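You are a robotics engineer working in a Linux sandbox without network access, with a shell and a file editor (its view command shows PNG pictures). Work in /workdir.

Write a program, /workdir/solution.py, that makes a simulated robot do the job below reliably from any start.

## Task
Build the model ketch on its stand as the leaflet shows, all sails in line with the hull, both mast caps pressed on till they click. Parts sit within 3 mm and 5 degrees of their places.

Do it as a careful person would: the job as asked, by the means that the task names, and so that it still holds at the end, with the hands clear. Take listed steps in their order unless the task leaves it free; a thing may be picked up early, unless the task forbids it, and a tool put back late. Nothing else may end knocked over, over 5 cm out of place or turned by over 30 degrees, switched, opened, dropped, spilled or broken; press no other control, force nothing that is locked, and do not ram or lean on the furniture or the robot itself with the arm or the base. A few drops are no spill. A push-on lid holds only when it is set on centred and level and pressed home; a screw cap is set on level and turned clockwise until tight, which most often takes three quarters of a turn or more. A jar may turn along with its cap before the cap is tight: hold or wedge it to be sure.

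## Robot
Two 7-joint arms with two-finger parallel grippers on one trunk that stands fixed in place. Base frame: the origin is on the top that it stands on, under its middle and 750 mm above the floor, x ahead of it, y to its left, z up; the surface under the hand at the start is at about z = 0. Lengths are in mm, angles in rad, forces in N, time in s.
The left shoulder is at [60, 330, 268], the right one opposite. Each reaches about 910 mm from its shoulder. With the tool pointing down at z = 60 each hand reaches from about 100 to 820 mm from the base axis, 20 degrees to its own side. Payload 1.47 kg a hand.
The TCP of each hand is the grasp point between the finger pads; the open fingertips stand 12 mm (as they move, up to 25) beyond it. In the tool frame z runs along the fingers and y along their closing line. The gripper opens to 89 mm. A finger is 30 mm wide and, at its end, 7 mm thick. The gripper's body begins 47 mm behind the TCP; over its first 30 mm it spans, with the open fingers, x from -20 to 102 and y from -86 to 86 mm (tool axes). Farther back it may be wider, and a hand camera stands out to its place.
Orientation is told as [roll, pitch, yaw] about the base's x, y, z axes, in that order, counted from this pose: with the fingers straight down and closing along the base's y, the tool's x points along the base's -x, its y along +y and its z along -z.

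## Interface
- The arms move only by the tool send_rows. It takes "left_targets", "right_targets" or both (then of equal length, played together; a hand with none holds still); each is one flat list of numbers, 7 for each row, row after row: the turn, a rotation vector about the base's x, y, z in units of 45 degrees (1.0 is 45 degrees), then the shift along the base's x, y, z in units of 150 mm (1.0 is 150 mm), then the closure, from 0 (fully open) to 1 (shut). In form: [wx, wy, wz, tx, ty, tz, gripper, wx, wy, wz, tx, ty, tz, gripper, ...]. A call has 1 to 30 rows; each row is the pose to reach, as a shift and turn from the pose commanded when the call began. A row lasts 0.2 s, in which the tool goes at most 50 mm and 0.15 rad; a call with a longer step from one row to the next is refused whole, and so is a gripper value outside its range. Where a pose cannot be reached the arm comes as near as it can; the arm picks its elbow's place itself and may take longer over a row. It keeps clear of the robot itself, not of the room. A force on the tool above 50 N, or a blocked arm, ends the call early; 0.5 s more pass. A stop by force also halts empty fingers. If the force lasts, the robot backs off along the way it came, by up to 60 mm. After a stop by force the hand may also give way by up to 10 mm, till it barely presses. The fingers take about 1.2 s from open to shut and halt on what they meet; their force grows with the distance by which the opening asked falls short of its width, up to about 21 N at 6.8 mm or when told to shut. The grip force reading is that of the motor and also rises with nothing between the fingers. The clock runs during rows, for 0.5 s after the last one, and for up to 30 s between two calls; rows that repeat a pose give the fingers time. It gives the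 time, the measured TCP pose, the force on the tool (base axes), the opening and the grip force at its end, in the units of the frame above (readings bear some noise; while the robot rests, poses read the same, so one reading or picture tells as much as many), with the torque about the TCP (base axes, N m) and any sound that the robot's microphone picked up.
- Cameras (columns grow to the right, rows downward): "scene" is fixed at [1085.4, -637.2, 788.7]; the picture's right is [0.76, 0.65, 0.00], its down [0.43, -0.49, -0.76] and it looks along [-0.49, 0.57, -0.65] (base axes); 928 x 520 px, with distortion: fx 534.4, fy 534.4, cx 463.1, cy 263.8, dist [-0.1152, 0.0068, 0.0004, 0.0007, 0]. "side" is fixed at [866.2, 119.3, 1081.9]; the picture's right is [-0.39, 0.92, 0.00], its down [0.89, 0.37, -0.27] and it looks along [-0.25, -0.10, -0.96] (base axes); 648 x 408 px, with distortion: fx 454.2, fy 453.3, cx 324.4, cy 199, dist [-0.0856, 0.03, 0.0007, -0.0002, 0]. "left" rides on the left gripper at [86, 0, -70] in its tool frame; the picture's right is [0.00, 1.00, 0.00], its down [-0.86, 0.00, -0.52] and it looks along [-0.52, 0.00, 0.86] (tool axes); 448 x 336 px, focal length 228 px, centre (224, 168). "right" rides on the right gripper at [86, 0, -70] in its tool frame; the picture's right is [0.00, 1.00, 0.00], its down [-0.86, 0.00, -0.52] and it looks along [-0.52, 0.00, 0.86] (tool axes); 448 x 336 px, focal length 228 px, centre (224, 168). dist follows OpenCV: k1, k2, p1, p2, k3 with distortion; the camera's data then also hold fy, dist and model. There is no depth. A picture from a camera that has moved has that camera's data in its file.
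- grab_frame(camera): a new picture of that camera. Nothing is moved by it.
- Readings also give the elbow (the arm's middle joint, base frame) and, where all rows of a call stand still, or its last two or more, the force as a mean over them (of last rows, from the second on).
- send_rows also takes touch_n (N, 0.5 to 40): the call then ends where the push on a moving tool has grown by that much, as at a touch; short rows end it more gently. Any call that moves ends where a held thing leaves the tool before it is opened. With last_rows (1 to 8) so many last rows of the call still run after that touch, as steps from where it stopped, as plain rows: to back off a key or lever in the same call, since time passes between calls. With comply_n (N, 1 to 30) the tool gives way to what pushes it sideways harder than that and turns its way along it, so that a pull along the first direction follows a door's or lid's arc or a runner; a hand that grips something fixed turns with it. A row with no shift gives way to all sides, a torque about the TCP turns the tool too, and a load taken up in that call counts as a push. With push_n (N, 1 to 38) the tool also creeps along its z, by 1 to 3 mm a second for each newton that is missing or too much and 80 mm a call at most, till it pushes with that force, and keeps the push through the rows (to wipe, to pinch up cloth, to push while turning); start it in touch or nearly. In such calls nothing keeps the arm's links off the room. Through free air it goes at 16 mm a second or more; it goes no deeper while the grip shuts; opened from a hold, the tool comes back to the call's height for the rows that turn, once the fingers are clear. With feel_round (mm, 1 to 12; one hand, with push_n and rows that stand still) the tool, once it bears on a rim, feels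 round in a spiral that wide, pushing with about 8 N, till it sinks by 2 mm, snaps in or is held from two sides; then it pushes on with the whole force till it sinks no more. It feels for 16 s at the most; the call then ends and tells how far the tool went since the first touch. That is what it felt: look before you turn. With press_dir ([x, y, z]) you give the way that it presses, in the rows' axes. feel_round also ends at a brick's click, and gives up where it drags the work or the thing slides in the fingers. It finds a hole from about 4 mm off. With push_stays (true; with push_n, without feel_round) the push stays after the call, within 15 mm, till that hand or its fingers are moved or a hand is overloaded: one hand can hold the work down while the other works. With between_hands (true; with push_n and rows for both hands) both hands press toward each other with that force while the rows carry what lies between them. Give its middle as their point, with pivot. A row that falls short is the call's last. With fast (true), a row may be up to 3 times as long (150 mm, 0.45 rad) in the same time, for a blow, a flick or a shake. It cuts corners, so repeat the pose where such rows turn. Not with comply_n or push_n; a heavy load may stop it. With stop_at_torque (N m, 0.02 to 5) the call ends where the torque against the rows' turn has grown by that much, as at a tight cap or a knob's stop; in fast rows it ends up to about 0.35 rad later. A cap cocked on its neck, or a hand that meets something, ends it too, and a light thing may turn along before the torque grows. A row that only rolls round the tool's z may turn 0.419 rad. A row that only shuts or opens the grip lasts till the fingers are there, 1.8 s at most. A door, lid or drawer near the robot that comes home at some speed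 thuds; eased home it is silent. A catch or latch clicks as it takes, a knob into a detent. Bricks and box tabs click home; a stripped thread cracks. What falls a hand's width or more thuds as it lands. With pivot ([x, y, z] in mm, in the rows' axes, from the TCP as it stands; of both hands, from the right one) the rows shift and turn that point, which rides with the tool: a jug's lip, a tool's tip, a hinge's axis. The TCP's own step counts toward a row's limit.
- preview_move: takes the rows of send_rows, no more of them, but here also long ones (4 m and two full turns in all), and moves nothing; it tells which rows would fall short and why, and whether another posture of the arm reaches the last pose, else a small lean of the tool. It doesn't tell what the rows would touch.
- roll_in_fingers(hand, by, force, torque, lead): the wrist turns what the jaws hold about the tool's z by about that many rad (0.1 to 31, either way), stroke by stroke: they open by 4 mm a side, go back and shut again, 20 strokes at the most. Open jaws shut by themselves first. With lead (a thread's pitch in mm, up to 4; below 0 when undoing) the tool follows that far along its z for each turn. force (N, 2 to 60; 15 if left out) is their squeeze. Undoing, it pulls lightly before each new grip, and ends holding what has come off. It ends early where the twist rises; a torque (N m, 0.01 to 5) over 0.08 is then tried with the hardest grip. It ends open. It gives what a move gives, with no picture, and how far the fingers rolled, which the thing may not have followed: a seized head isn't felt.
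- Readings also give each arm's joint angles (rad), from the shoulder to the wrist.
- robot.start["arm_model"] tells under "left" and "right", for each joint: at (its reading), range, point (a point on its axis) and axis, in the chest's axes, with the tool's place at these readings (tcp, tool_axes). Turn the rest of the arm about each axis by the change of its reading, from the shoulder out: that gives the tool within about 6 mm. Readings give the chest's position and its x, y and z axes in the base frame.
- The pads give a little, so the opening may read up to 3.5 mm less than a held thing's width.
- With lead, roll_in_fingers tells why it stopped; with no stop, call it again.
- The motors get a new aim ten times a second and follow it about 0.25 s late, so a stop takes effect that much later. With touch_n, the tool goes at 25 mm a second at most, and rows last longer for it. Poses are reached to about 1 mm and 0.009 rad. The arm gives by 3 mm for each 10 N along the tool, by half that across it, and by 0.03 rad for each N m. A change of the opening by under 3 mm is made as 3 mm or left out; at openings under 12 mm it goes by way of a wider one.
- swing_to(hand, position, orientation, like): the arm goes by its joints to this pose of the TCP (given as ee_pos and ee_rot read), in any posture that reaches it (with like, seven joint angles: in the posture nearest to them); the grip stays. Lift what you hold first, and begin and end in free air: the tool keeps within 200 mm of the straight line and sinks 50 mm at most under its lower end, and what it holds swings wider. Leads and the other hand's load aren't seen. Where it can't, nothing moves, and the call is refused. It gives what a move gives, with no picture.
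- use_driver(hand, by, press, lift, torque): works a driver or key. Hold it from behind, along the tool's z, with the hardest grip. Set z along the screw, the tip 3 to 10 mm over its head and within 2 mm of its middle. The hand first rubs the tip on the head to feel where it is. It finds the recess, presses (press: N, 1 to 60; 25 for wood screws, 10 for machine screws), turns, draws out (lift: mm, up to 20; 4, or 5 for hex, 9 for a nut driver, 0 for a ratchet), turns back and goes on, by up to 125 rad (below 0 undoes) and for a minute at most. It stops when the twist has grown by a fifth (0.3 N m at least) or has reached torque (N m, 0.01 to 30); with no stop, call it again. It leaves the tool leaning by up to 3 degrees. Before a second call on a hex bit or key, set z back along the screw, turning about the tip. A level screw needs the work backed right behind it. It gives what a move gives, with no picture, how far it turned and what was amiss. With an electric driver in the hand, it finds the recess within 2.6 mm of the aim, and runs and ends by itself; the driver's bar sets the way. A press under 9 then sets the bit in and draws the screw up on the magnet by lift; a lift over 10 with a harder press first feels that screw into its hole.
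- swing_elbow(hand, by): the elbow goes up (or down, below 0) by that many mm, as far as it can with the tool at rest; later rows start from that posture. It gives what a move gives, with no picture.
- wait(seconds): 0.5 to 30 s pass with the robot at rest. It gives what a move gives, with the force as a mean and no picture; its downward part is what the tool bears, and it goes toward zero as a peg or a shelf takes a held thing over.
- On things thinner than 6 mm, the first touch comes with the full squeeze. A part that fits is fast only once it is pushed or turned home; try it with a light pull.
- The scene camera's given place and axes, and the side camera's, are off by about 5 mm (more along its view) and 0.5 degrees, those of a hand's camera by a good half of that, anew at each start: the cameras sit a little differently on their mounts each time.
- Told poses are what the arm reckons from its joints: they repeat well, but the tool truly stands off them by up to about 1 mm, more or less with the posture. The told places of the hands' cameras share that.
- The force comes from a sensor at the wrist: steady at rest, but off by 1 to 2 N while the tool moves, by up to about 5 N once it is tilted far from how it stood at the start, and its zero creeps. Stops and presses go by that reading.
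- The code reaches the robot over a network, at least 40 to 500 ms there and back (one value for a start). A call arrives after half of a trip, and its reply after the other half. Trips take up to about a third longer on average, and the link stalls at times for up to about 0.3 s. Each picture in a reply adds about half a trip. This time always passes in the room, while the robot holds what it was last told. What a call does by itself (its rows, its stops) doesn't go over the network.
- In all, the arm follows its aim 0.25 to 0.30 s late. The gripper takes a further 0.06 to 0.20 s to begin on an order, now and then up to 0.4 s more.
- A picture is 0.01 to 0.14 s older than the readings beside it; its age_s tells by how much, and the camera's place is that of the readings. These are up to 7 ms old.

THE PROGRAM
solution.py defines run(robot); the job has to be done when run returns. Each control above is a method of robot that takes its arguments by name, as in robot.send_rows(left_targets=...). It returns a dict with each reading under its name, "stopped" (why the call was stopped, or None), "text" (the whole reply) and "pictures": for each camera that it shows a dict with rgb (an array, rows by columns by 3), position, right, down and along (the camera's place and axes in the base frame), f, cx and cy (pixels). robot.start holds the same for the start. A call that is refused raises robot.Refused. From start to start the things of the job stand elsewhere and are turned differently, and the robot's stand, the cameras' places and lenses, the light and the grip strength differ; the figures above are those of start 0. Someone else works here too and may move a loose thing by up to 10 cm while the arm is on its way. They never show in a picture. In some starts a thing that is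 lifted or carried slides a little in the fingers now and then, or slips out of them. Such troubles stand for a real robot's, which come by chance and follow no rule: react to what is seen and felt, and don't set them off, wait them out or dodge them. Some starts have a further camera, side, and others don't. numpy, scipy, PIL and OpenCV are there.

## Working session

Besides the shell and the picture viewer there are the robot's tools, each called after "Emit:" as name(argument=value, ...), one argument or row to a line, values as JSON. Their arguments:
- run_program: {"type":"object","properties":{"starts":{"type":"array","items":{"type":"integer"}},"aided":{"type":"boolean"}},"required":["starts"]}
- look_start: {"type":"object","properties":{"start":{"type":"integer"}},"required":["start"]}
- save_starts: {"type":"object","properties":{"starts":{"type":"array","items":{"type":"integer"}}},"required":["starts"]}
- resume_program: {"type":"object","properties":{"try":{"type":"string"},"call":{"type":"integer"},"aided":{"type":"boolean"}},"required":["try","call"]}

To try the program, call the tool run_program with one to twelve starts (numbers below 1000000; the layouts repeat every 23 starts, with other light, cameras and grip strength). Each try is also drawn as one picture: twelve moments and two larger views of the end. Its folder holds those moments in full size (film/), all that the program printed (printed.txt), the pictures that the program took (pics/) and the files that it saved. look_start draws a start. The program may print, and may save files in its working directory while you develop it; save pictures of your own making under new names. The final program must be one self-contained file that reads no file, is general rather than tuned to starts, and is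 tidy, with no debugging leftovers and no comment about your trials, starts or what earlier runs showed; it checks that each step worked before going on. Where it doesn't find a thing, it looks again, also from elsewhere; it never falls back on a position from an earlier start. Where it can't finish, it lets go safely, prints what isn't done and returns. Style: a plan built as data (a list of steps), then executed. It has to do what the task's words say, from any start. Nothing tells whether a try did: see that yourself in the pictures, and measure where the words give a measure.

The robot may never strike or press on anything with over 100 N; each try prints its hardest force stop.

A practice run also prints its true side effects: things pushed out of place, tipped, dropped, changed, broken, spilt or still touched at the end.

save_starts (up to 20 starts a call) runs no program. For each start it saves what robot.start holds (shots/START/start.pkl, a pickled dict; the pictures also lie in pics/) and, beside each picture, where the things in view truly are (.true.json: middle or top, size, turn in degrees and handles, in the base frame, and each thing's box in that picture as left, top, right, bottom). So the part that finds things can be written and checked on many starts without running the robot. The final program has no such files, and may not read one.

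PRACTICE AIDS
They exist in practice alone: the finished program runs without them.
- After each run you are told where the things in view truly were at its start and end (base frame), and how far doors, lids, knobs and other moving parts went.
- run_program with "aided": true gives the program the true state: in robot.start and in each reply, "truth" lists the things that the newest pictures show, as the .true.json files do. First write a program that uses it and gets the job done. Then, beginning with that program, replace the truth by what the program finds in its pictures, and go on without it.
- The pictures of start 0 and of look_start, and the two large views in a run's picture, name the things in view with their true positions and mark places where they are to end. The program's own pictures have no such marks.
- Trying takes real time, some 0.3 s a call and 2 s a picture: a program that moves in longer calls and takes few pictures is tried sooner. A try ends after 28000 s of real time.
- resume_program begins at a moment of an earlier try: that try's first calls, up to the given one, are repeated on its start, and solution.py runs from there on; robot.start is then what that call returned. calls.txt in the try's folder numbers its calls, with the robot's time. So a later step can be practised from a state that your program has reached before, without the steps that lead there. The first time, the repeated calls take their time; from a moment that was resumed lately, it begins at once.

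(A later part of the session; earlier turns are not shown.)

```bash
cd /workdir; cat dev/p2_parts.py
```

```text
# ---------------------------------------------------------------- the hand

def finger_tip(opening):
    """How far the fingertips stand beyond the TCP."""
    return np.sqrt(55.0 ** 2 - (opening / 2 - 8.9) ** 2) - 30.0


def finger_poses(opening):
    return [turn(EZ, a) @ shift(0, opening / 2, finger_tip(opening)) for a in (0, 180)]


PAD = [(-13, -1.7), (13, -1.7), (14.3, -3), (14.3, -36), (13, -37.2), (-13, -37.2), (-14.3, -36), (-14.3, -3)]
FINGER = Shape(Solid([[(x, y, z) for x, z in PAD] for y in (0.1, 2.1)], creased=False),
               box(-15.4, 15.4, 2.5, -39, -1.9, None, 4.6, creased=False), box(-7.9, 7.9, 3.4, -48, -11.9, None, 10.5, creased=False),
               Solid([[(x, y, z) for y, z in ((4, -40), (14, -37), (51, -59), (43, -85), (0, -85))] for x in (-18, 18)],
                     drawn=False))
FINGER_BULK = Shape(box(-15.5, 15.5, 3.5, -45, 0, None, 3.5), *FINGER.solids[2:])
PALM = Shape(Solid([rectangle(-24, 24, -50, 50, -45), rectangle(-38, 38, -50, 50, -150)]),
             lathe(0, [(-292, 38), (-150, 38)], None), box(-53, -26, 17, -114, -76, None), box(-10, 10, 10, -177, -155, None, -46),
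             plate([(72, -80), (94, -60), (108, -84), (86, -101)], 15, None),
             plate([(36, -115), (78, -86), (86, -96), (36, -128)], 6, None), spacing=20)


# ---------------------------------------------------------------- the kit (x to the bow, z up, as built)

@dataclass
class Pinch:
    """Where the pads may bear on a part, and how wide it is there."""
    point: tuple
    width: float
    across: tuple = (0, 1, 0)
    cost: float = 0.0
    skews: tuple = (0,)  # by how many degrees the jaws may sit askew on it, to fetch the part from afar


class Makeshift(Pinch):
    """A pinch that does not serve to fit a part, but only to fetch it or to turn it over."""


@dataclass(eq=False)
class Kind:
    """What is known of a part."""
    shape: Shape
    pinches: list = ()
    symmetry: int = 1  # how many turns about its z leave it the same
    entry: float = 0.0  # how far it travels from first meeting its seat till it is home
    way: tuple = (0, 0, -1)  # the direction of that travel
    berth: tuple = (0, 0, 0)  # by how much it is kept to one side till that travel begins
    holder: np.ndarray = None  # its pose in the tray's holder, if it comes in one
    draw: float = 0.0  # how far it has to be drawn up to be clear of that holder
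    firm: float = 2.5  # the push (N) at which it counts as stopped
    snap: float = 0.0  # the last of its travel, for which it has to be pressed
    play: float = 4.5  # the degrees by which it may seem turned in its seat
    pivot: tuple = None  # the point about which it can lean or turn in its seat
    sheet: tuple = None  # where it is held to trim it, if it turns freely about its z
    rests: tuple = ()  # the sides that it may lie on, if not all on which it is steady
    sure: float = 0.42  # the likeness from which no better fit need be looked for
    tints: np.ndarray = None  # seen from above and from below

    @property
    def large(self):
        return self.shape.radius > 40

    @property
    def swivels(self):
        return self.sheet is not None


def waterline(stern, bow, beam, transom, stem, z):
    u = np.linspace(-1, 1, 21)
    half = np.where(u < 0, beam - (beam - transom) * np.abs(u) ** 2.25, beam - (beam - stem) * np.abs(u) ** 2.6)
    side = np.c_[np.interp(u, (-1, 1), (stern, bow)), -half, np.full(21, z)]
    return np.r_[side, side[::-1] * (1, -1, 1)]


def lens(length, width, z):
    u = np.linspace(-1, 1, 13)
    side = np.c_[u * length, -0.3 - width * (1 - np.abs(u) ** 2.28), np.full(13, z)]
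    return np.r_[side, side[::-1] * (1, -1, 1)]


def mast(height):
    shape = Shape(lathe(0, [(0, 1.7), (4, 3.85), (height - 24, 3.85)], "orange"),
                  lathe(0, [(height - 24, 3.85), (height - 4, 3.85), (height, 1.7)], "white"))
    return shape, [Pinch((0, 0, height - 20), 7.7), Pinch((0, 0, height - 50), 7.7, cost=0.5), Makeshift((0, 0, 0.3 * height), 7.7, cost=2)]


def spar(start, end, radius):
    start, end = (np.array([x, 0, z]) for x, z in (start, end))
    return lathe(0, [(0, radius), (np.linalg.norm(end - start), radius)], "orange", pose=shift(*start) @ align(EZ, end - start))


def sail(height, sheet, colour):
    spars = [spar(*sheet[:2], 1.9), spar(*sheet[2:], 2.4)] if len(sheet) == 4 else []
    shape = Shape(lathe(0, [(0, 6.8), (height, 6.8)], colour), mark(circle(0, 0, height, 4.3)), mark(circle(0, 0, 0, 4.3)[::-1]),
                  plate(sheet, 1.6, colour), *spars)
    lying = Makeshift((0, 0, 4), 13.6, EX, 3) if spars else Makeshift((0, 0, height / 2), height, EZ, 3)
    faces = [Pinch((x * share, 0, z + (1 - share) * (height / 2 - z)), 3.2, cost=9) for x, z in sheet[1:-1] for share in (0.6, 0.8)]
    return shape, [Pinch((0, 0, height - 12), 13.6), Pinch((0, 0, height - 30), 13.6, cost=0.3), lying, *faces]


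def hollow(x, y):
    return mark(rectangle(-x, x, -y, y, 0)[::-1])


def hull_pinches(z, width):
    return [Pinch((-3, 0, z), width, skews=range(-24, 25, 8)), *[Pinch((x, 0, z), width, cost=3) for x in (-28, 22)]]


ROUND = 24
LYING = turn(EY, 90)
RED_TOP = (-142, 154, 27, 11.9, 0.4)
RED_HULL = Shape(
    Solid([waterline(-125, 115, 9, 4, 0.4, 0), waterline(-137, 148, 23.5, 10, 0.4, 15), waterline(*RED_TOP, 25)],
          "red", drawn=False),
    mark(waterline(*RED_TOP, 25)), *[lathe(x, [(25, 4), (33.6, 4), (35, 2.5)], "brass") for x in (-70, 60)], spacing=3)
BLUE_HULL = Shape(
    Solid([waterline(*RED_TOP, -22), waterline(-155.3, 163.6, 29.2, 16.9, 2.2, 0)], "deck"),
    box(-148.5, -137.5, 5.5, 0, 12.5, "brass"), mark(rectangle(-147.3, -138.7, -4.3, 4.3, 12.5)),
    *[lathe(x, [(0, 7.8), (24, 7.8)], "brass") for x in (-95, 50)], *[mark(circle(x, 0, 24, 5.5)) for x in (-95, 50)],
    box(-76, -48, 11, 0, 4, "teak"), lathe(-29, [(0, 2.9), (8.4, 2.9)], "teak"), box(1, 25, 5, 0, 4, "teak"),
    box(69, 83, 7, 0, 4, "teak"), box(93.4, 112.6, 4.1, 0, 15.4, "brass"), box(116, 120, 6, 0, 10.3, "brass"),
    box(128, 152, 6.5, 0, 10.4, "brass"), spacing=2.5)
RUDDER = Shape(
    box(-3, 3, 3, 0, 14.6, "orange"), box(-25.4, 7.7, 5.8, 14.6, 26, "white"),
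    lathe(0, [(7.7, 2.1), (30.6, 2.1)], "orange", pose=shift(z=23.1) @ LYING),
    plate([(-23, 14.6), (-34.7, -24.2), (-32.8, -41), (-11.7, -41), (-11.7, 14.6)], 2, "tan"))
BOWSPRIT = Shape(
    Solid([apply(LYING, rectangle(-w, w, -w, w, z)) for z, w in ((0, 2.7), (2, 4), (61, 4))], "orange"),
    lathe(0, [(61, 3.8), (79, 3)], "orange", pose=LYING), lathe(0, [(79, 3), (94.5, 2.5)], "white", pose=LYING))
CABIN = Shape(box(-18.3, 18.3, 15.4, 0, 19.4, "teak"), lathe(0, [(19.4, 3.2), (28, 3.2)], "brass"), hollow(14.8, 11.8))
HATCH = Shape(Solid([rectangle(-w, w, -w, w, z) for z, w in ((0, 10.9), (11.8, 10.9), (14, 9.8))], "green"), hollow(7.8, 7.8))
DINGHY = Shape(Solid([lens(26.8, 11.3, 0), lens(26.3, 11.4, 7.8), lens(23.7, 8.25, 13.5), lens(20.5, 0.4, 17.3)], "yellow"),
               hollow(12.8, 5.8))
CASK = Shape(lathe(0, [(0, 7.8), (6, 8), (14, 8), (19.9, 7.15)], "oak"), mark(circle(0, 0, 0, 3.7)[::-1]))
BUOY = Shape(lathe(0, [(4.2 * (1 - np.cos(a)), 7.7 + 4.2 * np.sin(a)) for a in np.linspace(0, np.pi, 7)], "buoy"),
             mark(circle(0, 0, 5, 3.7)))
DOME, DOME_RADIUS = (0, 0, 11.5), 7.45
CAP = Shape(lathe(0, [(0, DOME_RADIUS), *[(DOME[2] + DOME_RADIUS * np.sin(a), DOME_RADIUS * np.cos(a)) for a in np.radians((0, 27, 54, 78))]], "brass"),
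            mark(circle(0, 0, 0, 5.8)[::-1]))
FORESAIL = Shape(box(-8, 8, 1.5, 0, 21, "canvas"), plate([(-39.4, 23), (99.5, 17), (-39.3, 151.1)], 1.5, "canvas"))

KINDS = {
    "red hull": Kind(RED_HULL, [*hull_pinches(22, 54), Makeshift((-3, 0, 16), 48, cost=3), Makeshift((60, 0, 30), 8, EX, 8)],
                     entry=12, sure=0.6),
    "blue hull": Kind(BLUE_HULL, [*hull_pinches(-3, 57.8), Makeshift((-3, 0, -18), 55.4, cost=3), Makeshift((50, 0, 14), 15.6, EX, 5)],
                      entry=10, sure=0.48),
    "rudder": Kind(RUDDER, [Pinch((-8, 0, 21), 11.8), *[Makeshift((-22.9, y, -28), 22.6, EX, 3) for y in (-2, 2)],
                            Makeshift((24, 0, 23.1), 4.2, EZ, 6), Makeshift((-21, 0, -20), 4, cost=6)],
                   entry=12.5, berth=(-7, 0, 0), holder=shift(-335, -100, 45), draw=15, firm=0.9),
    "bowsprit": Kind(BOWSPRIT, [Pinch((54, 0, 1), 8)], entry=32, way=(-1, 0, 0), holder=shift(277, -100, 14), rests=(-EZ,)),
    "cask": Kind(CASK, [Pinch((0, 0, 12), 16.1), Pinch((0, 0, 16), 16.1, cost=1), Pinch((0, 0, 10), 20, EZ, 2)], ROUND, entry=8.4),
    "cabin": Kind(CABIN, [Pinch((0, 0, 11), 30.8), Pinch((0, 0, 11), 36.6, EX, 1)], 2, entry=5, sure=0.36),
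    "dinghy": Kind(DINGHY, [Pinch((0, 0, 7), 23.8), Pinch((0, 0, 6), 53, EX, 2), Makeshift((0, 0, 3), 23.8, cost=1)], 2, entry=5),
    "hatch": Kind(HATCH, [Pinch((0, 0, 8), 22.1), *[Makeshift((5, 0, z), 22.1, cost=1) for z in (3, 10)]], 4, entry=5),
    "lifebuoy": Kind(BUOY, [Pinch((0, 0, 4.2), 23.8)], ROUND, entry=9, play=12, rests=(-EZ,), sure=0.36),
    "short mast": Kind(*mast(120), ROUND, entry=24, holder=shift(-380, -25, 0), draw=24, pivot=(0, 0, 12)),
    "long mast": Kind(*mast(196), ROUND, entry=24, holder=shift(410, -25, 0), draw=24, pivot=(0, 0, 12)),
    "small sail": Kind(*sail(80, [(-6, 12.7), (-83.1, 14), (-56.5, 104.6), (-6, 77.4)], "tan"), entry=96,
                       holder=shift(-245, 5, 0), draw=80, pivot=(0, 0, 40), sheet=(-52, 0, 92)),
    "large sail": Kind(*sail(94, [(-6, 13.5), (-127, 16), (-89.8, 130.3), (-6, 90.8)], "tan"), entry=172,
                       holder=shift(-220, 90, 0), draw=94, pivot=(0, 0, 40), sheet=(-78, 0, 118)),
    "topsail": Kind(*sail(63, [(-6, 3.3), (-84.1, 41), (-6, 62)], "canvas"), entry=78,
                    holder=shift(410, 90, 0), draw=63, pivot=(0, 0, 40), sheet=(-70, 0, 34)),
    "foresail": Kind(FORESAIL, [*[Pinch((x, 0, z), 3) for x, z in ((15, 80), (35, 60), (-5, 100))], Makeshift((70, 0, 30), 3, cost=4),
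                                *[Makeshift((0, y, 7), 16, EX, 3) for y in (-1.5, 1.5)]], entry=16,
                     holder=shift(270, 10, 0), draw=16),
    "mizzen cap": Kind(CAP, [Pinch((0, 0, 7), 15.1), Pinch((0, 0, 9.5), 19, EZ, 4)], ROUND, entry=12, snap=2.5, play=12),
}
KINDS["main cap"] = KINDS["mizzen cap"]

TINTS = {  # brightness, redness and yellowness, as logarithms and counted from the board's grey
    "red hull": (-0.2, 0.7, 0.4), "blue hull": (-0.16, 0.19, 0.38), "rudder": (-0.1, 0.2, 0.22), "bowsprit": (-0.18, 0.32, 0.64),
    "cask": (-0.34, 0.22, 0.37), "cabin": (-0.3, 0.19, 0.17), "dinghy": (-0.15, 0.18, 1.02), "hatch": (-0.42, -0.42, 0.04),
    "lifebuoy": (-0.13, 0.42, 0.42), "short mast": (-0.15, 0.28, 0.55), "long mast": (-0.15, 0.28, 0.6),
    "small sail": (-0.65, 0.55, 0.68), "large sail": (-0.65, 0.55, 0.68), "topsail": (0, 0.07, 0.17), "foresail": (0, 0.07, 0.17),
    "main cap": (-0.42, 0.2, 0.7),
}
UNDERSIDE_TINTS = {"blue hull": (-0.55, -0.31, -0.59)}
for name, tint in TINTS.items():
    KINDS[name].tints = np.array([tint, UNDERSIDE_TINTS.get(name, tint)])

BOARD_HEIGHT = 11.0
BOARD = Shape(box(-405, 435, 170, -BOARD_HEIGHT, 0, "grey", -50), spacing=8)
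STAND = Shape(box(-99.5, 99.5, 39.6, 0, 17.3, "slate"),
              *[lathe(x, [(17.3, 9.6), (30, 7.7)], "brass") for x in (-45, 45)],
              *[lathe(x, [(30, 3.4), (40.5, 3.4), (42, 2.2)], "brass") for x in (-45, 45)], spacing=3)
TRAY = Shape(*BOARD.solids, *STAND.solids, spacing=6)
HOLDERS = Shape(
    *[lathe(x, [(0, 13), (24, 13)], "teak", -25) for x in (-380, 410)], box(-342.8, -327.2, 7.6, 0, 57, "teak", -100),
    box(256.7, 283.3, 7.4, 0, 16, "teak", 10), *[box(x - 3, x + 3, 11, 0, 10, "teak", -100) for x in (291, 335)],
    *[lathe(x, [(0, 3.8), (height, 3.8)], "teak", y, drawn=False)
      for x, y, height in ((-245, 5, 60), (-220, 90, 60), (410, 90, 50))])
LEANING = turn(EY, 63.2)
LEAFLET = Shape(Solid([apply(LEANING, rectangle(-303, 0, -210.4, 210.4, z)) for z in (-3, 0)], "white"),
                box(-165, 0, 212, 0, 2, "white", drawn=False),
                *[mark(apply(LEANING, rectangle(-98.5 - 87.6 * row, -10.9 - 87.6 * row, 100 * column, 100 * column + 100, 0.1)))
                  for row in range(3) for column in range(-2, 2) if (row + column) % 2], spacing=8)
```

```bash
cd /workdir; cat dev/p3_view.py dev/p4_fit.py dev/p5_arm.py
```

```text
# ---------------------------------------------------------------- pictures and fitting

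def camera_pose(picture):
    pose = np.eye(4)
    axes = np.array([picture[k] for k in ("right", "down", "along")], float).T
    pose[:3, :3] = Rotation.from_matrix(axes).as_matrix()
    pose[:3, 3] = picture["position"]
    return pose


@dataclass(eq=False)
class Body:
    """A pose that can be fitted: a part, or a camera's mount. It is told in its carrier's frame."""
    pose: np.ndarray
    shape: Shape = None
    name: str = ""
    carrier: str = None
    pivot: tuple = None  # the point that it turns about in a fit, if not its middle

    @property
    def centre(self):
        return apply(self.pose, self.pivot or (self.shape.middle if self.shape else (0, 0, 0)))


def obscured(eye, points, blockers, place=lambda body: body.pose):
    """Which points lie behind one of the blocking bodies."""
    hidden = np.zeros(len(points), bool)
    rays = unit(points - eye)
    for other in blockers:
        pose = place(other)
        to_middle = apply(pose, other.shape.middle) - eye
        near = ~hidden & (to_middle @ to_middle - (rays @ to_middle) ** 2 < (other.shape.radius + 3) ** 2)
        if near.any():
            back = inv(pose)
            hidden[near] = other.shape.hides(apply(back, eye), apply(back, points[near]), -1.0 if other.name == "finger" else 0.3)
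    return hidden


def grain_of(image):
    """The direction of the edges at each pixel, as the cosine and sine of twice its angle; 0 where there are none."""
    du, dv = (cv2.Sobel(image, cv2.CV_32F, k, 1 - k, scale=1 / 8) for k in (1, 0))
    uu, vv, uv = (du * du).sum(2), (dv * dv).sum(2), (du * dv).sum(2)
    return np.dstack([uu - vv, 2 * uv]) / (cv2.dilate(uu + vv, np.ones((3, 3))) + 1.5)[..., None]


def grain_across(normals):
    return np.c_[normals[:, 0] ** 2 - normals[:, 1] ** 2, 2 * normals[:, 0] * normals[:, 1]]


def paint(mask, outlines):
    for pixels in outlines:
        if len(pixels) > 2:
            cv2.fillConvexPoly(mask, cv2.convexHull(np.int32(pixels.clip(-2000, 2000) * 8)), 1, shift=3)
    return mask


class View:
    """A picture with its camera: a mount on a tool that stood at a known pose."""

    def __init__(self, picture, mount, tool=np.eye(4), side=None, opening=None):
        self.mount, self.tool, self.side, self.opening = mount, tool, side, opening
        self.focal = np.array([picture["f"], picture.get("fy", picture["f"])], float)
        self.centre = np.array([picture["cx"], picture["cy"]], float) - 0.5
        rgb = np.ascontiguousarray(picture["rgb"])
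        if picture.get("dist") is not None:
            matrix = np.array([[self.focal[0], 0, self.centre[0]], [0, self.focal[1], self.centre[1]], [0, 0, 1]])
            rgb = cv2.undistort(rgb, matrix, np.asarray(picture["dist"], float))
        self.rgb = rgb
        self.size = np.array(rgb.shape[1::-1])
        smooth = cv2.GaussianBlur(rgb.astype(np.float32), (0, 0), 0.7)
        self.image = smooth @ np.float32([[0.17, 0.8, 0], [0.17, -0.8, 0.8], [0.17, 0, -0.8]])
        self.grains, self.grey = {}, np.zeros(3)

    @property
    def pose(self):
        return self.tool @ self.mount.pose

    def place(self, body):
        """A body's pose in the camera's frame."""
        return inv(self.mount.pose if body.carrier == self.side and self.side else self.pose) @ body.pose

    def pixels(self, points):
        """Pixels of points given in the camera's frame."""
        return points[..., :2] / np.maximum(points[..., 2:], 1e-3) * self.focal + self.centre

    def project(self, points):
        return self.pixels(apply(inv(self.pose), points))

    def inside(self, pixels, border=3):
        return ((pixels > border) & (pixels < self.size - 1 - border)).all(-1)

    def remoteness(self, points):
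        """How far off points on the table are, counted the more the flatter they are seen."""
        rays = self.pose[:3, 3] - points
        return np.linalg.norm(rays, axis=-1) / unit(rays)[..., 2]

    def shows(self, points, limit=np.inf, blockers=()):
        """Which points on the table are in plain sight, and not too remote."""
        hidden = obscured(np.zeros(3), apply(inv(self.pose), points), [*blockers, *fingers_of(self)], self.place)
        return self.inside(self.project(points), 12) & ~hidden & (self.remoteness(points) < limit)

    def sample(self, pixels, image=None):
        """The image's values at pixels given as a 2-D array of (u, v)."""
        pixels = pixels.astype(np.float32)
        return cv2.remap(self.image if image is None else image, pixels[..., 0], pixels[..., 1],
                         cv2.INTER_LINEAR, borderMode=cv2.BORDER_REPLICATE)

    def edges(self, body, blockers=()):
        """A body's visible edge samples: index, pixel, normal in the picture and length in pixels."""
        pose = self.place(body)
        index = body.shape.outline(inv(pose)[:3, 3])
        points = apply(pose, body.shape.points[index])
        keep = (points[:, 2] > 20) & self.inside(self.pixels(points))
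        index, points = index[keep], points[keep]
        keep = ~obscured(np.zeros(3), points, [b for b in blockers if b is not body], self.place)
        index, points = index[keep], points[keep]
        pixels = self.pixels(points)
        along = self.pixels(points + body.shape.tangents[index] @ pose[:3, :3].T * 0.1) - pixels
        lengths = np.linalg.norm(along, axis=1) * 10 * body.shape.lengths[index]
        return index, pixels, unit(along)[:, ::-1] * (1, -1), lengths

    def contrast(self, pixels, normals, offsets):
        """The strength of the colour step across edges, at offsets (pixels) along their normals."""
        lines = pixels[:, None] + normals[:, None] * np.asarray(offsets)[None, :, None]
        across, along = 0.5 * normals[:, None], normals[:, None, ::-1] * (1, -1)
        step = sum(self.sample(lines + across + k * along) - self.sample(lines - across + k * along) for k in (-1, 0, 1))
        return np.linalg.norm(step, axis=2) / 3

    def match(self, pixels, normals, reach):
        """For each edge sample, the offset of the likeliest edge in the picture and the trust in it."""
        offsets = np.arange(-reach - 1, reach + 1.01, 0.5)
        strength = self.contrast(pixels, normals, offsets)
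        before, here, after = strength[:, :-2], strength[:, 1:-1], strength[:, 2:]
        worth = (here >= before) * (here > after) * here / (here + 8) * np.exp(-0.5 * (offsets[1:-1] / reach) ** 2)
        rows, best = np.arange(len(pixels)), worth.argmax(1)
        a, b, c = before[rows, best], here[rows, best], after[rows, best]
        offset = offsets[best + 1] + 0.25 * np.clip((a - c) / np.minimum(a - 2 * b + c, -1e-6), -1, 1)
        return offset, (worth[rows, best] > 0) * b ** 2 / (b ** 2 + 16)

    def grain(self, blur):
        if blur not in self.grains:
            grain = grain_of(self.image)
            self.grains[blur] = cv2.GaussianBlur(grain, (0, 0), blur) * max(1, 0.8 * blur) if blur else grain
        return self.grains[blur]

    def cover(self, bodies):
        """The pixels that bodies cover, as ones."""
        solids = [apply(self.place(body), solid.corners) for body in bodies for solid in body.shape.solids]
        return paint(np.zeros(self.size[::-1], np.float32), [self.pixels(corners[corners[:, 2] > 15]) for corners in solids])

    def tints(self):
        """Each pixel's brightness, redness and yellowness, as logarithms and counted from the board's grey."""
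        return np.float32(np.log(self.rgb + 8.0) @ [[1 / 3, 1, 0.5], [1 / 3, -1, 0.5], [1 / 3, 0, -1]] - self.grey)

    def balance(self, tray, bodies, otherwise):
        """Reads the board's grey, if enough of the board shows."""
        pixels = self.project(apply(tray, grid((400, 150, 0), 12) + BOARD.middle * (1, 1, 0)))
        u, v = pixels[self.inside(pixels)].astype(int).T
        free = self.cover([*bodies, *fingers_of(self)])[v, u] == 0
        self.grey = self.grey + np.median(self.tints()[v[free], u[free]], 0) if free.sum() > 30 else otherwise

    def support(self, body, shifts, blockers, blur):
        """The length (pixels) of a body's outline that lies on edges, for each shift of it, and its whole length."""
        index, _, normals, lengths = self.edges(body, [*blockers, *fingers_of(self)] if body.name != "finger" else [])
        if not len(index):
            return np.zeros(len(shifts)), 0.0
        whole, skip = lengths.sum(), 1 + len(index) // 250 if len(shifts) > 1 else 1
        index, normals, lengths = index[::skip], normals[::skip], lengths[::skip]
        place = self.place(body)
        moves = shifts @ (place[:3, :3] @ body.pose[:3, :3].T).T
        pixels = self.pixels(np.float32(apply(place, body.shape.points[index])) + np.float32(moves)[:, None])
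        wanted = grain_across(normals) * lengths[:, None]
        return self.sample(pixels, self.grain(blur)).reshape(len(shifts), -1) @ wanted.ravel() * whole / lengths.sum(), whole


def fingers_of(view):
    """The two fingers of the hand that carries a view's camera."""
    if view.side is None:
        return []
    return [Body(pose, FINGER, "finger", view.side) for pose in finger_poses(view.opening)]


STILL = np.zeros((1, 3))
RESTING = (3, 3, 0.7, 1, 1, 3)  # how far a part that stands somewhere may be off, in mm and degrees
HELD = (0.8, 0.3, 0.6, 0.8, 1.0, 0.8)
first = operator.itemgetter(0)


def grid(reach, step):
    """Shifts that fill a box."""
    axes = [np.arange(-int(r / step), int(r / step) + 1) * step for r in reach]
    return np.stack(np.meshgrid(*axes), -1).reshape(-1, 3)


def agreement(terms, blockers=(), shifts=STILL, blur=0):
    """The share of the bodies' outlines that lies on edges in their views, for each shift of the bodies."""
    found = [view.support(body, shifts, blockers, blur) for view, body in terms]
    return sum(f[0] for f in found) / (sum(f[1] for f in found) + 25)


def fit(terms, free, blockers=(), reaches=(6, 4, 3, 2, 2)):
    """Moves the free bodies till their edges lie on those in the pictures.

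    terms: pairs of view and body. free: for each body, how far it may be off in shift (mm) and
    turn (degrees), in its carrier's axes. Gives the spread that is left for each body.
    """
    bodies = list(free)
    before = [b.pose.copy() for b in bodies]
    pivots = [b.centre for b in bodies]
    spread = np.concatenate([free[b] for b in bodies]).astype(float).clip(1e-3)
    change = np.zeros(len(spread))

    def set_pose(k, d):
        bodies[k].pose = about(pivots[k], twist(d)) @ before[k]

    for reach in reaches:
        found = []
        for view, body in terms:
            hiding = [] if body.name == "finger" else [*blockers, *fingers_of(view)]
            index, pixels, normals, lengths = view.edges(body, hiding)
            if len(index):
                offset, trust = view.match(pixels, normals, reach)
                found.append((view, body, body.shape.points[index], pixels + normals * offset[:, None], normals,
                              trust * np.minimum(lengths, 4)))

        def miss(view, body, points, targets, normals, _):
            return ((view.pixels(apply(view.place(body), points)) - targets) * normals).sum(1)

        for _ in range(2):
            hessian, slope = np.diag(spread ** -2), change / spread ** 2
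            for term in found:
                misses = miss(*term)
                jacobian = np.zeros((len(misses), len(change)))
                for k, body in enumerate(bodies):
                    if body is term[1] or body is term[0].mount:
                        for j in range(6):
                            set_pose(k, change[6 * k:6 * k + 6] + 0.01 * np.eye(6)[j])
                            jacobian[:, 6 * k + j] = (miss(*term) - misses) / 0.01
                        set_pose(k, change[6 * k:6 * k + 6])
                weights = 0.5 * term[5] / (1 + (misses / (0.33 * reach)) ** 2) ** 2
                hessian += jacobian.T @ (jacobian * weights[:, None])
                slope = slope + jacobian.T @ (weights * misses)
            change -= np.linalg.solve(hessian, slope)
            for k in range(len(bodies)):
                set_pose(k, change[6 * k:6 * k + 6])
    left = np.sqrt(np.diag(np.linalg.inv(hessian)))
    return {body: left[6 * k:6 * k + 6] for k, body in enumerate(bodies)}


def sweep(body, views, blockers, poses, reach, coarseness=1.0):
    """Tries a body at each of the poses, shifted within a box. Gives the best agreement and pose for each, best first."""
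    body.pose = poses[0]
    pixel = min(np.linalg.norm(apply(view.place(body), body.shape.middle)) / view.focal[0] for view in views)
    shifts = grid(reach, 1.5 * pixel * coarseness)
    shun = 0.02 * ((shifts / np.maximum(reach, 1e-3)) ** 2).sum(1)
    tried = []
    for body.pose in poses:
        scores = agreement([(view, body) for view in views], blockers, shifts, coarseness) - shun
        tried.append((scores.max(), shift(*shifts[scores.argmax()]) @ body.pose))
    return sorted(tried, key=first, reverse=True)


def seek(body, views, blockers, poses, reach, spread, keep=3, coarseness=1.0):
    """Leaves a body where it fits best, near one of the poses. Gives its agreement."""
    terms, fitted = [(view, body) for view in views], []
    for _, body.pose in sweep(body, views, blockers, poses, reach, coarseness)[:keep]:
        fit(terms, {body: spread}, blockers, (4, 3, 2, 2))
        fitted.append((agreement(terms, blockers)[0], body.pose))
    score, body.pose = max(fitted, key=first)
    return score


def track(body, views, blockers, spread, reach, turns=((0, 0, 0),)):
    """Fits a body where it is believed to be, unless it fits much better a little way off. Gives its agreement."""
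    terms, believed, middle = [(view, body) for view in views], body.pose, body.centre
    fit(terms, {body: spread}, blockers, (4, 3, 2, 2))
    score, near = agreement(terms, blockers)[0], body.pose
    poses = [about(middle, turn(np.radians(degrees))) @ believed for degrees in turns]
    other = seek(body, views, blockers, poses, reach, np.maximum(spread, np.r_[np.abs(reach) / 4, np.ptp(turns, axis=0) / 8]), 2)
    if other > max(score + 0.08, 0.35):
        return other
    body.pose = near
    return score


# ---------------------------------------------------------------- the arms

UPPER_ARM, FOREARM, FOREARM_KINK, WRIST_OFFSET, HAND_LENGTH = 297.7, 351.3, np.radians(12.75), 76.0, 246.8
FULL_OPENING = 88.8
BACK_OFF = 60.0


class Setback(Exception):
    """Something did not go as planned; it may be worth another try."""


def dot(u, v):
    return (u * v).sum(-1, keepdims=True)


class Posture:
    """How an arm with its elbow up stands at tool poses (one, or an array of them)."""

    def __init__(self, shoulder, poses):
        axis = poses[..., :3, 2]
        self.shoulder = shoulder
        self.hub = poses[..., :3, 3] - HAND_LENGTH * axis
        forearm = unit(self.hub - shoulder) * (1, 1, 0)
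        for _ in range(6):
            out = unit(forearm - axis * dot(forearm, axis))
            self.wrist = self.hub - WRIST_OFFSET * out
            ahead = unit(self.wrist - shoulder)
            span = dot(self.wrist - shoulder, ahead)
            up = unit(EZ - ahead * ahead[..., 2:])
            along = (UPPER_ARM ** 2 - FOREARM ** 2 + span ** 2) / (2 * span)
            self.elbow = shoulder + ahead * along + up * np.sqrt((UPPER_ARM ** 2 - along ** 2).clip(0))
            chord = unit(self.wrist - self.elbow)
            forearm = chord * np.cos(FOREARM_KINK) + unit(chord * dot(up, chord) - up) * np.sin(FOREARM_KINK)
        self.span = span[..., 0]
        self.bend = np.degrees(np.arccos(dot(forearm, axis).clip(-1, 1)))[..., 0]
        x = poses[..., :3, 0]
        self.wind = np.degrees(np.arctan2(dot(np.cross(out, x), axis), dot(out, x)))[..., 0]
        self.axle = unit(np.cross(forearm, axis))
        self.roll = np.degrees(np.arccos(dot(self.axle, np.cross(up, ahead)).clip(-1, 1)))[..., 0]

    def possible(self, slack=0):
        return ((self.span < 640 + slack) & (self.span > 230 - slack) & (self.bend > 17 - slack) & (self.bend < 160 + slack)
                & (self.roll < 95 + slack))

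    @property
    def strain(self):
        """A cost that grows toward the arm's limits, and is infinite beyond them."""
        cost = ((self.span - 590).clip(0) / 25) ** 2 + ((np.abs(self.wind) - 125).clip(0) / 20) ** 2
        cost += ((40 - self.bend).clip(0) / 15) ** 2 + (self.roll / 60) ** 2
        return np.where(self.possible() & (np.abs(self.wind) < 162), cost, np.inf)


def closure_for(opening):
    return float(np.clip(1 - opening / FULL_OPENING, 0, 1))


class Arm:
    """One arm with its gripper and its camera."""

    def __init__(self, robot, side):
        self.robot, self.side = robot, side
        joint = robot.start["arm_model"][side]["point"][0]
        self.shoulder = np.asarray(robot.start["chest position"]) + joint
        self.offset = np.zeros(3)  # what its told places lack
        self.clicks = 0  # how many were heard while it moved
        self.read(robot.start)
        self.aim = self.pose  # the pose last commanded, from which rows count
        self.closure = closure_for(self.opening)
        self.mount = Body(inv(self.pose) @ camera_pose(robot.start["pictures"][side]))
        self.first_view = self.view(robot.start["pictures"][side])
        self.held = None
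        self.source = None  # where the held part can go back to: a pose, the shift that takes it out, and its support there
        self.hold = None  # the held part's pose and a view of it, as last made sure of

    def read(self, reply):
        def reading(name):
            return np.asarray(reply[f"{self.side}_{name}"], float)

        self.pose = shift(*reading("ee_pos") + self.offset)
        self.pose[:3, :3] = Rotation.from_euler("xyz", reading("ee_rot")).as_matrix()
        self.pose = self.pose @ TOOL_DOWN
        self.opening, self.force = float(reading("opening")), reading("ft_force")
        self.joints = reading("joint angles")
        self.wind = np.degrees(self.joints[6]) * (1 if self.side == "right" else -1)
        self.elbow, self.reply = reading("elbow"), reply
        self.clicks += any(sound in str(reply.get("heard")) for sound in ("click", "snap"))

    def send(self, poses, **options):
        """Plays up to 30 poses as rows. Tells why they were stopped, if they were."""
        rows = [[*rotvec(pose @ inv(self.aim)) * 4 / np.pi, *(pose - self.aim)[:3, 3] / 150, self.closure] for pose in poses]
        try:
            self.read(self.robot.send_rows(**{f"{self.side}_targets": np.ravel(rows).tolist()}, **options))
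        except self.robot.Refused as refusal:
            raise Setback(f"a move was refused: {refusal}") from refusal
        astray = self.reply["stopped"] or max(gap(poses[-1], self.pose)) > 2.5
        self.aim = self.pose if astray else between(poses[-1], self.pose, 0.2)
        if self.held and ("left the tool" in (self.reply["stopped"] or "") or self.opening < 1):
            raise Setback(f"the {self.let_loose().name} slipped out")
        return self.reply["stopped"]

    def let_loose(self):
        """Notes that the held part is on its own again, and gives it."""
        part, self.held = self.held, None
        part.pose, part.carrier = self.pose @ part.pose, None
        return part

    def play(self, poses, **options):
        for start in range(0, len(poses), 30):
            stopped = self.send(poses[start:start + 30], **options)
            if stopped:
                return stopped
        return None

    def follow(self, waypoints, step=40.0, **options):
        """Goes through poses on straight lines."""
        poses, last = [], self.aim
        for pose in waypoints:
            distance, degrees = gap(last, pose)
            count = int(max(distance / step, degrees / 7.5)) + 1
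            poses += [between(last, pose, (k + 1) / count) for k in range(count)]
            last = pose
        return self.play(poses, **options)

    def travel(self, poses):
        """Plays a long way in pieces, and keeps the elbow up between them, since it tends to drift."""
        for start in range(0, len(poses), 8):
            sag = Posture(self.shoulder, self.pose).elbow[2] - self.elbow[2]
            if sag > 6:
                with suppress(self.robot.Refused):
                    self.read(self.robot.swing_elbow(hand=self.side, by=sag + 20))
            stopped = self.follow(poses[start:start + 8])
            if stopped:
                return stopped
        return None

    def grip(self, opening):
        self.closure = closure_for(opening)
        self.send([self.aim])

    def back_off(self):
        """Draws the hand back along its fingers, as far as the arm can."""
        poses = stack(lambda back: self.aim @ shift(z=-back), np.linspace(15, BACK_OFF, 4))
        self.follow(list(itertools.takewhile(lambda pose: Posture(self.shoulder, pose).possible(8), poses)))

    def settle(self):
        self.send([self.aim] * 2)

    def view(self, picture):
        return View(picture, self.mount, self.pose, self.side, self.opening)

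    def look(self):
        self.settle()
        return self.view(self.robot.grab_frame(camera=self.side)["pictures"][self.side])
```

```bash
cd /workdir; cat dev/p6_plan.py
```

```text
# ---------------------------------------------------------------- planning

def ground(tray, points):
    """The height of the board or the table under points."""
    on_board = (np.abs(apply(inv(tray), points) - BOARD.middle)[..., :2] < BOARD.size[:2] / 2).all(-1)
    return tray[2, 3] - BOARD_HEIGHT * ~on_board


@cache
def hand_corners(opening):
    return np.concatenate([PALM.corners] + [apply(pose, FINGER_BULK.corners) for pose in finger_poses(opening)])


class Room:
    """What stands in the way: the skins of bodies, the board, the table and the wall beside it."""

    def __init__(self, tray, bodies):
        self.tray = tray
        rim = apply(tray, np.concatenate([np.linspace(a, b, 280) for a, b in zip(BOARD.corners[4:], BOARD.corners[[5, 6, 7, 4]])]))
        points = np.concatenate([rim] + [apply(body.pose, body.shape.skin[0]) for body in bodies])
        self.points = points[np.argsort(points[:, 2])]
        self.tall = self.points[self.points[:, 2] > 60][::6]

    def near(self, corners):
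        low, high = corners.min(0) - FAR, corners.max(0) + FAR
        points = self.points[np.searchsorted(self.points[:, 2], low[2]):]
        points = points[(points[:, 0] > low[0]) & (points[:, 0] < high[0])]
        return points[(points[:, 1] > low[1]) & (points[:, 1] < high[1]) & (points[:, 2] < high[2])]

    def bounds(self, corners):
        return min((corners[:, 2] - ground(self.tray, corners)).min(), WALL - (corners[:, 1] - self.tray[1, 3]).max())

    def clearance(self, pose, shape):
        corners = apply(pose, shape.corners)
        return min(self.bounds(corners), shape.distance(apply(inv(pose), self.near(corners))))

    def hand_clearance(self, tool, opening):
        corners = apply(tool, hand_corners(opening))
        return min(self.bounds(corners), hand_distance(apply(inv(tool), self.near(corners)), opening))

    def arm_clearance(self, shoulder, tools):
        posture = Posture(shoulder, tools)
        links = ((np.broadcast_to(shoulder, posture.hub.shape), posture.elbow, 60), (posture.elbow, posture.wrist, 52),
                 (posture.wrist - 38 * posture.axle, posture.wrist + 38 * posture.axle, 42), (posture.wrist, posture.hub, 42))
        return min(self.line_clearance(a, b, radius) for starts, ends, radius in links for a, b in zip(starts, ends))

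    def line_clearance(self, a, b, radius):
        """How near tall things come to a rod between two points."""
        points = self.tall[np.searchsorted(self.tall[:, 2], min(a[2], b[2]) - radius - FAR):] - a
        along = (points @ (b - a) / ((b - a) @ (b - a))).clip(0, 1)
        return np.linalg.norm(points - along[:, None] * (b - a), axis=1).min(initial=FAR + radius) - radius


def hand_distance(points, opening):
    """How near points, given in the tool's frame, come to the hand. The palm is given a wider berth."""
    folded = points[np.abs(points[:, 0]) < 18 + FAR]
    folded[:, 1] = np.abs(folded[:, 1])
    least = FINGER_BULK.distance(folded - (0, opening / 2, finger_tip(opening)))
    return least if least < 0 else min(least, PALM.distance(points) - 2)


def leg(shoulder, start, end, wind):
    """Poses on a straight line, with the last joint turning evenly so that it never passes its stop."""
    winds = Posture(shoulder, np.array([start, end])).wind
    winds[0] += 360 * np.round((wind - winds[0]) / 360)
    lean = align(start[:3, 2], end[:3, 2])
    count = int(max(gap(start, end)[0] / 18, abs(winds[1] - winds[0]) / 3.5, gap(start, end)[1] / 3.5)) + 1
    shares = np.arange(1, count + 1) / count
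    poses = np.array([turn(rotvec(lean) * s) @ start for s in shares])
    poses[:, :3, 3] = start[:3, 3] + (end[:3, 3] - start[:3, 3]) * shares[:, None]
    rolls = winds[0] + (winds[1] - winds[0]) * shares - Posture(shoulder, poses).wind
    return [pose @ turn(EZ, roll) for pose, roll in zip(poses, rolls)], winds[1]


class NoWay(Setback):
    """No free way leads to a pose."""


def route(arm, goal, room):
    """A free way for the hand and what it holds, as a list of legs."""
    def clearance(pose):
        load = room.clearance(pose @ arm.held.pose, arm.held.shape) if arm.held else FAR
        return min(load, room.hand_clearance(pose, arm.opening))

    def raised(pose, height):
        pose = shift(z=max(0, height - pose[2, 3])) @ pose
        inward = unit((arm.shoulder - pose[:3, 3]) * (1, 1, 0))
        for _ in range(15):
            if Posture(arm.shoulder, pose).span < 632:
                break
            pose = shift(*10 * inward) @ pose
        return pose

    def detours():
        """Stops on the way, with the room to keep: straight up and over at first, then also backing out and round."""
        yield [], 15
        for margin, height in itertools.product((15, 9), range(int(min(arm.pose[2, 3], goal[2, 3])) + 40, 520, 40)):
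            yield [raised(arm.pose, height), raised(goal, height)], margin
        dice = np.random.default_rng(0)
        for _ in range(200):
            height, aside = dice.uniform(200, 480), dice.normal(0, 60, (2, 3)) * (1, 1, 0)
            outs = [pose @ shift(z=-dice.choice((0, 40, 80))) for pose in (arm.pose, goal)]
            yield [outs[0], *[raised(shift(*move) @ pose, height) for move, pose in zip(aside, outs)], outs[1]], 9

    ends = [(arm.pose, clearance(arm.pose)), (goal, max(1, clearance(goal)))]
    links = min(5, room.arm_clearance(arm.shoulder, np.array([arm.pose, goal]))) - 1
    for vias, margin in detours():
        legs, last, wind = [], arm.pose, arm.wind
        for stop in [*vias, goal]:
            if max(gap(last, stop)) > 0.01 or stop is goal:
                poses, wind = leg(arm.shoulder, last, stop, wind)
                legs.append(poses)
                last = stop
        poses = np.concatenate(legs)
        if not Posture(arm.shoulder, poses[2:]).possible(8).all() or room.arm_clearance(arm.shoulder, poses[::2]) < links:
            continue
        if all(clearance(pose) >= min(margin, *(c - 1 + 0.2 * max(0, gap(pose, end)[0] - 50) for end, c in ends)) for pose in poses):
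            return legs
    raise NoWay("no free way")


def stack(function, values):
    return np.array([function(value) for value in values])


@cache
def likes_of(kind):
    """The turns that leave a part the same."""
    return stack(lambda k: turn(EZ, 360 * k / kind.symmetry), range(kind.symmetry))


def mismatch(kind, a, b):
    """The degrees by which two poses of a part differ, apart from turns that leave it the same."""
    return angle(a[:3, 2], b[:3, 2]) if kind.symmetry == ROUND else min(gap(a, b @ like)[1] for like in likes_of(kind))


BITES = list(itertools.product((16, 12, 9, 7, 5.5, 4, 3, 2.3), (0, -5, 5, -10, 10, -12.5, 12.5)))  # how deep, and how far off the pads' middle


@cache
def grasps_of(kind):
    """Every way to hold a part: the tool's pose in the part's frame, the pinch and a cost."""
    found = []
    for pinch in kind.pinches:
        frame = shift(*pinch.point) @ align(EY, pinch.across) @ TOOL_DOWN
        for flip, lean, skew in itertools.product((0, 180), np.arange(-180, 180, 7.5), pinch.skews):
            turned = frame @ turn(EZ, flip) @ turn(EY, lean) @ turn(EX, skew)
            for bite, offset in BITES:
                depth = bite + pinch.width / 2 * abs(np.sin(np.radians(skew)))
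                cost = pinch.cost + abs(skew) / 3 + (offset / 8) ** 2 + (max(0, 13 - bite) / 5) ** 2 + 3 * (abs(offset) > 10) + 3 * (bite < 3)
                found.append((turned @ shift(offset, 0, depth - finger_tip(pinch.width)), pinch, cost))
    poses, pinches, costs = zip(*found)
    return np.array(poses), pinches, np.array(costs)


@cache
def skews_of(kind):
    """For each grasp of a part, the sine of the angle by which the jaws sit askew."""
    grasps, pinches, _ = grasps_of(kind)
    return np.linalg.norm(np.cross(grasps[:, :3, 1], [pinch.across for pinch in pinches]), axis=1).round(3)


@cache
def makeshifts_of(kind):
    return np.array([isinstance(pinch, Makeshift) for pinch in grasps_of(kind)[1]])


@cache
def fits_hand(kind, g):
    """Whether only the pads touch a part in one of its grasps, and nothing on the way there."""
    grasps, pinches, _ = grasps_of(kind)
    points = apply(inv(grasps[g]), kind.shape.skin[0])
    return all(hand_distance(points + back * EZ, pinches[g].width + 6 + 20 * skews_of(kind)[g]) >= 1 for back in (0, 30))


def close_to(grasps, g, distance):
    """The grasps that differ from one only in their bite, and by less than a distance."""
    alike = g - g % len(BITES) + np.arange(len(BITES))
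    return alike[np.linalg.norm((grasps[alike] - grasps[g])[:, :3, 3], axis=1) < distance]


def turned_alike(poses, other):
    """Which poses are turned by less than about 22 degrees from another."""
    return (poses[:, :3, :3] * other[:3, :3]).sum((1, 2)) > 2.85


class Station:
    """One end of a transfer: what it costs an arm to hold a part at a pose, with each grasp and each like turn.

    travel: the shift that takes the part out of that place. spares: how much wider than the part the jaws may open, and the cost.
    """

    def __init__(self, arm, room, part, pose, travel, spares):
        kind, shunned = part.kind, part.misses if spares is TAKING else ()
        self.arm, self.room, self.kind, self.pose, self.travel, self.spares = arm, room, kind, pose, travel, spares
        self.grasps, pinches, _ = grasps_of(kind)
        self.widths = widths = np.array([pinch.width for pinch in pinches])
        self.turns = likes_of(kind)
        if kind.symmetry == ROUND:
            self.turns = turn(EZ * np.arctan2(pose[2, 1], pose[2, 0])) @ self.turns
        self.costs = np.full((len(widths), len(self.turns)), np.inf)
        self.openings = {}
        tips = np.stack([np.c_[np.full(len(widths), x), y * widths / 2, finger_tip(widths)] for x in (-15.5, 15.5) for y in (-1, 1)], 1)
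        for k, like in enumerate(self.turns):
            tools = pose @ like @ self.grasps
            tilt = np.degrees(np.arccos(-tools[:, 2, 2].clip(-1, 1)))
            good = np.flatnonzero(tilt < (93 if part.tumbled else 70))
            corners = tips[good] @ tools[good, :3, :3].transpose(0, 2, 1) + tools[good, None, :3, 3]
            height = (corners[..., 2] - ground(room.tray, corners)).min(1)
            good = good[(height >= 0.5) & ((tools[good, 2, :3] @ PALM.corners.T).min(1) + tools[good, 2, 3] > 0)]
            drawn = tools[good]
            drawn[:, :3, 3] += travel
            strain = np.maximum(Posture(arm.shoulder, tools[good]).strain, Posture(arm.shoulder, drawn).strain)
            self.costs[good, k] = strain + (tilt[good] / 35) ** 2 + 5 * makeshifts_of(kind)[good] * (not part.tumbled)
            for other in shunned:
                self.costs[:, k] += 4 * turned_alike(tools, other)

    def examine(self, g, k):
        """Adds to a cost what it lacks for want of room. Tells whether that was still to do."""
        if (g, k) in self.openings:
            return False
        tool, width = self.pose @ self.turns[k] @ self.grasps[g], self.widths[g]
        backs = [tool @ shift(z=-back) for back in (0, 15, 35, BACK_OFF)]
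        draws = [shift(*self.travel * s) @ tool for s in np.linspace(0, 1, int(np.linalg.norm(self.travel) / 20) + 2)[1:]]
        draws.append(shift(z=10) @ draws[-1])
        extra, room, self.openings[g, k] = np.inf, -np.inf, None
        for spare, cost in self.spares:
            opening, least = min(FULL_OPENING, max(14, width + spare)), FAR
            for pose, jaws in [(tool, width), *[(p, opening) for p in backs], *[(p, width) for p in draws]]:
                least = min(least, self.room.hand_clearance(pose, jaws))
                if least < 0.5:
                    break
            room, cost = max(room, least), cost + (max(0, 6 - least) / 3.3) ** 2
            if least >= 0.5 and cost < extra:
                extra, self.openings[g, k] = cost, opening
        if extra < np.inf:
            poses = np.array(backs + draws)
            room = self.room.arm_clearance(self.arm.shoulder, poses)
            extra += ((FAR - room) / 15) ** 2 if room > 0 and Posture(self.arm.shoulder, poses).possible(3).all() else np.inf
            camera = draws[-1] @ self.arm.mount.pose
            extra += 2 * (self.room.line_clearance(camera[:3, 3], apply(camera, 70 * EZ), 12) < 0)
        self.costs[g, k] += extra
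        self.costs[close_to(self.grasps, g, -room), k] = np.inf  # what stops one grasp also stops those close to it
        return True


WALL = 740.0
EASY, HARD = 17, 45  # the costs up to which a transfer is made at once, or at all
TAKING, LEAVING = ((18, 0), (9, 1)), ((9, 0),)


@dataclass(eq=False)
class Transfer:
    """How one arm takes a part from where it is to where it is to go."""
    arm: Arm
    pinch: Pinch
    grasp: np.ndarray  # the tool in the part's frame
    first: np.ndarray  # the like pose of the part that is taken as its own, from its present one
    last: np.ndarray  # the like pose that it is brought to, from the goal
    opening: float
    cost: float


def drawing(kind, pose, distance):
    """The shift that takes a part at a pose out of its seat."""
    return -pose[:3, :3] @ kind.way * distance


def plan_transfer(takes, leaves, limit):
    """The cheapest way to bring a part from one place to another, given as a station for each arm; None if all cost too much."""
    best = None
    for take, leave in zip(takes, leaves):
        grasps, pinches, costs = grasps_of(take.kind)
        totals = costs + take.costs.min(1) + leave.costs.min(1)
        while totals.min() < limit:
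            g = totals.argmin()
            i, j = take.costs[g].argmin(), leave.costs[g].argmin()
            total = costs[g] + take.costs[g, i] + leave.costs[g, j]
            if total > totals[g]:
                totals[g] = total
            elif not fits_hand(take.kind, g):
                totals[g] = np.inf
            elif not (take.examine(g, i) or leave.examine(g, j)):
                limit = total
                best = Transfer(take.arm, pinches[g], grasps[g], take.turns[i], leave.turns[j], take.openings[g, i], limit)
    return best


def hand_bodies(tool, opening):
    return [Body(tool, PALM)] + [Body(tool @ pose, FINGER_BULK) for pose in finger_poses(opening)]


def hand_gap(one, other):
    """How near a hand comes to another one that holds the part, on its way to its own grasp or from it."""
    points = np.concatenate([apply(inv(one.grasp) @ body.pose, body.shape.skin[0]) for body in hand_bodies(other.grasp, other.pinch.width)])
    return min(hand_distance(points + back * EZ, opening)
               for back, opening in ((0, one.opening), (0, one.pinch.width), (20, one.opening), (45, one.opening)))


def choices(arm, kind, station=None, giver=None):
    """The grasps that serve at a station, or else in free air, and beside a giving hand: the cheapest first, no two alike."""
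    grasps, pinches, costs = grasps_of(kind)
    extras = station.costs if station else np.zeros((len(costs), 1))
    totals = np.where(skews_of(kind) > 0, np.inf, costs + extras.min(1))
    if giver:
        totals[grasps[:, :3, 2] @ giver.grasp[:3, 2] > 0.5] = np.inf
    while totals.min() < HARD:
        g = totals.argmin()
        k = extras[g].argmin()
        hand = Transfer(arm, pinches[g], grasps[g], np.eye(4), np.eye(4), max(14, pinches[g].width + 9), totals[g])
        if costs[g] + extras[g, k] > totals[g]:
            totals[g] = costs[g] + extras[g, k]
        elif not fits_hand(kind, g):
            totals[g] = np.inf
        elif giver and (lack := 6 - min(hand_gap(hand, giver), hand_gap(giver, hand))) > 0:
            totals[close_to(grasps, g, lack + 3)] = np.inf
        elif not (station and station.examine(g, k)):
            yield replace(hand, first=station.turns[k], last=station.turns[k], opening=station.openings[g, k]) if station else hand
            totals[turned_alike(grasps, grasps[g]) & (np.linalg.norm((grasps - grasps[g])[:, :3, 3], axis=1) < 14)] = np.inf


MEETINGS = np.array([shift(x, 0, z) @ turn(EZ, yaw) @ turn(EX, roll) @ turn(EY, pitch) for x, z, yaw, roll, pitch in
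                     itertools.product((380, 460), (380, 450), (-20, 0, 20), (-20, 0, 20), range(0, 360, 15))])


def meeting_of(giver, taker, shape, room):
    """The pose of a part at which one hand best takes it from the other, and the cost; None if that cannot be done."""
    left, right = sorted((giver, taker), key=lambda hand: hand.arm.side)
    poses = MEETINGS @ align((right.grasp - left.grasp)[:3, 2], EY) @ shift(*-(left.grasp + right.grasp)[:3, 3] / 2)
    costs = 0
    for hand in (left, right):
        tools = poses @ hand.grasp
        costs += np.maximum(*(Posture(hand.arm.shoulder, tools @ shift(z=-back)).strain for back in (0, BACK_OFF))) + 2 * (1 + tools[:, 2, 2])
    for k in np.argsort(costs)[:40]:
        tools = [poses[k] @ hand.grasp for hand in (left, right)]
        if costs[k] < 20 and min(room.clearance(poses[k], shape), *(room.hand_clearance(tool, FULL_OPENING) for tool in tools)) > 17:
            return poses[k], costs[k]
    return None


def plan_relay(takes, leaves):
    """A cheap way to pass a part from hand to hand, once or else twice, on its way between two places.

    Gives each hand's transfer and the poses at which the hands meet; None if there is no way.
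    """
    kind, room = takes[0].kind, takes[0].room

    def onward(hands, poses, cost, passes):
        station = next(leave for leave in leaves if leave.arm is not hands[-1].arm)
        for taker in itertools.islice(choices(station.arm, kind, None if passes > 1 else station, hands[-1]), 8 * passes):
            meeting = meeting_of(hands[-1], taker, kind.shape, room)
            if meeting:
                relay = [*hands, taker], [*poses, meeting[0]], cost + taker.cost + meeting[1]
                yield from onward(*relay, passes - 1) if passes > 1 else [relay]

    firsts = sorted((hand for take in takes for hand in itertools.islice(choices(take.arm, kind, take), 6)), key=lambda hand: hand.cost)
    for passes in (1, 2):
        found = [relay for hand in firsts[:12 // passes ** 2] for relay in itertools.islice(onward([hand], [], hand.cost, passes), 3)]
        if found:
            return min(found, key=operator.itemgetter(2))[:2]
    return None


def viewpoints(arm, target, distance, earlier):
    """Tool poses that aim the camera at a point, with their costs; directions taken earlier are shunned."""
    aims = list(itertools.product(range(0, 360, 30), (-15, 0, 15, 30, 45), (1, 1.3, 1.7, 2.2)))
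    poses = stack(lambda aim: turn(EZ, aim[0]) @ turn(EY, aim[1]) @ TOOL_DOWN, aims)
    cameras, scales = poses @ arm.mount.pose, np.array(aims)[:, 2]
    poses[:, :3, 3] = target - cameras[:, :3, 2] * distance * scales[:, None] - cameras[:, :3, 3]
    posture = Posture(arm.shoulder, poses)
    costs = posture.strain + 4 * (scales - 1) + np.abs(posture.wind - arm.wind) / 150 + 3 * (1 + cameras[:, 2, 2])
    costs += np.linalg.norm(poses[:, :3, 3] - arm.pose[:3, 3], axis=1) / 300
    for eye in earlier:
        costs += 6 * (1 - np.degrees(np.arccos((cameras[:, :3, 2] @ unit(target - eye)).clip(-1, 1))) / 45).clip(0)
    return poses, costs
```

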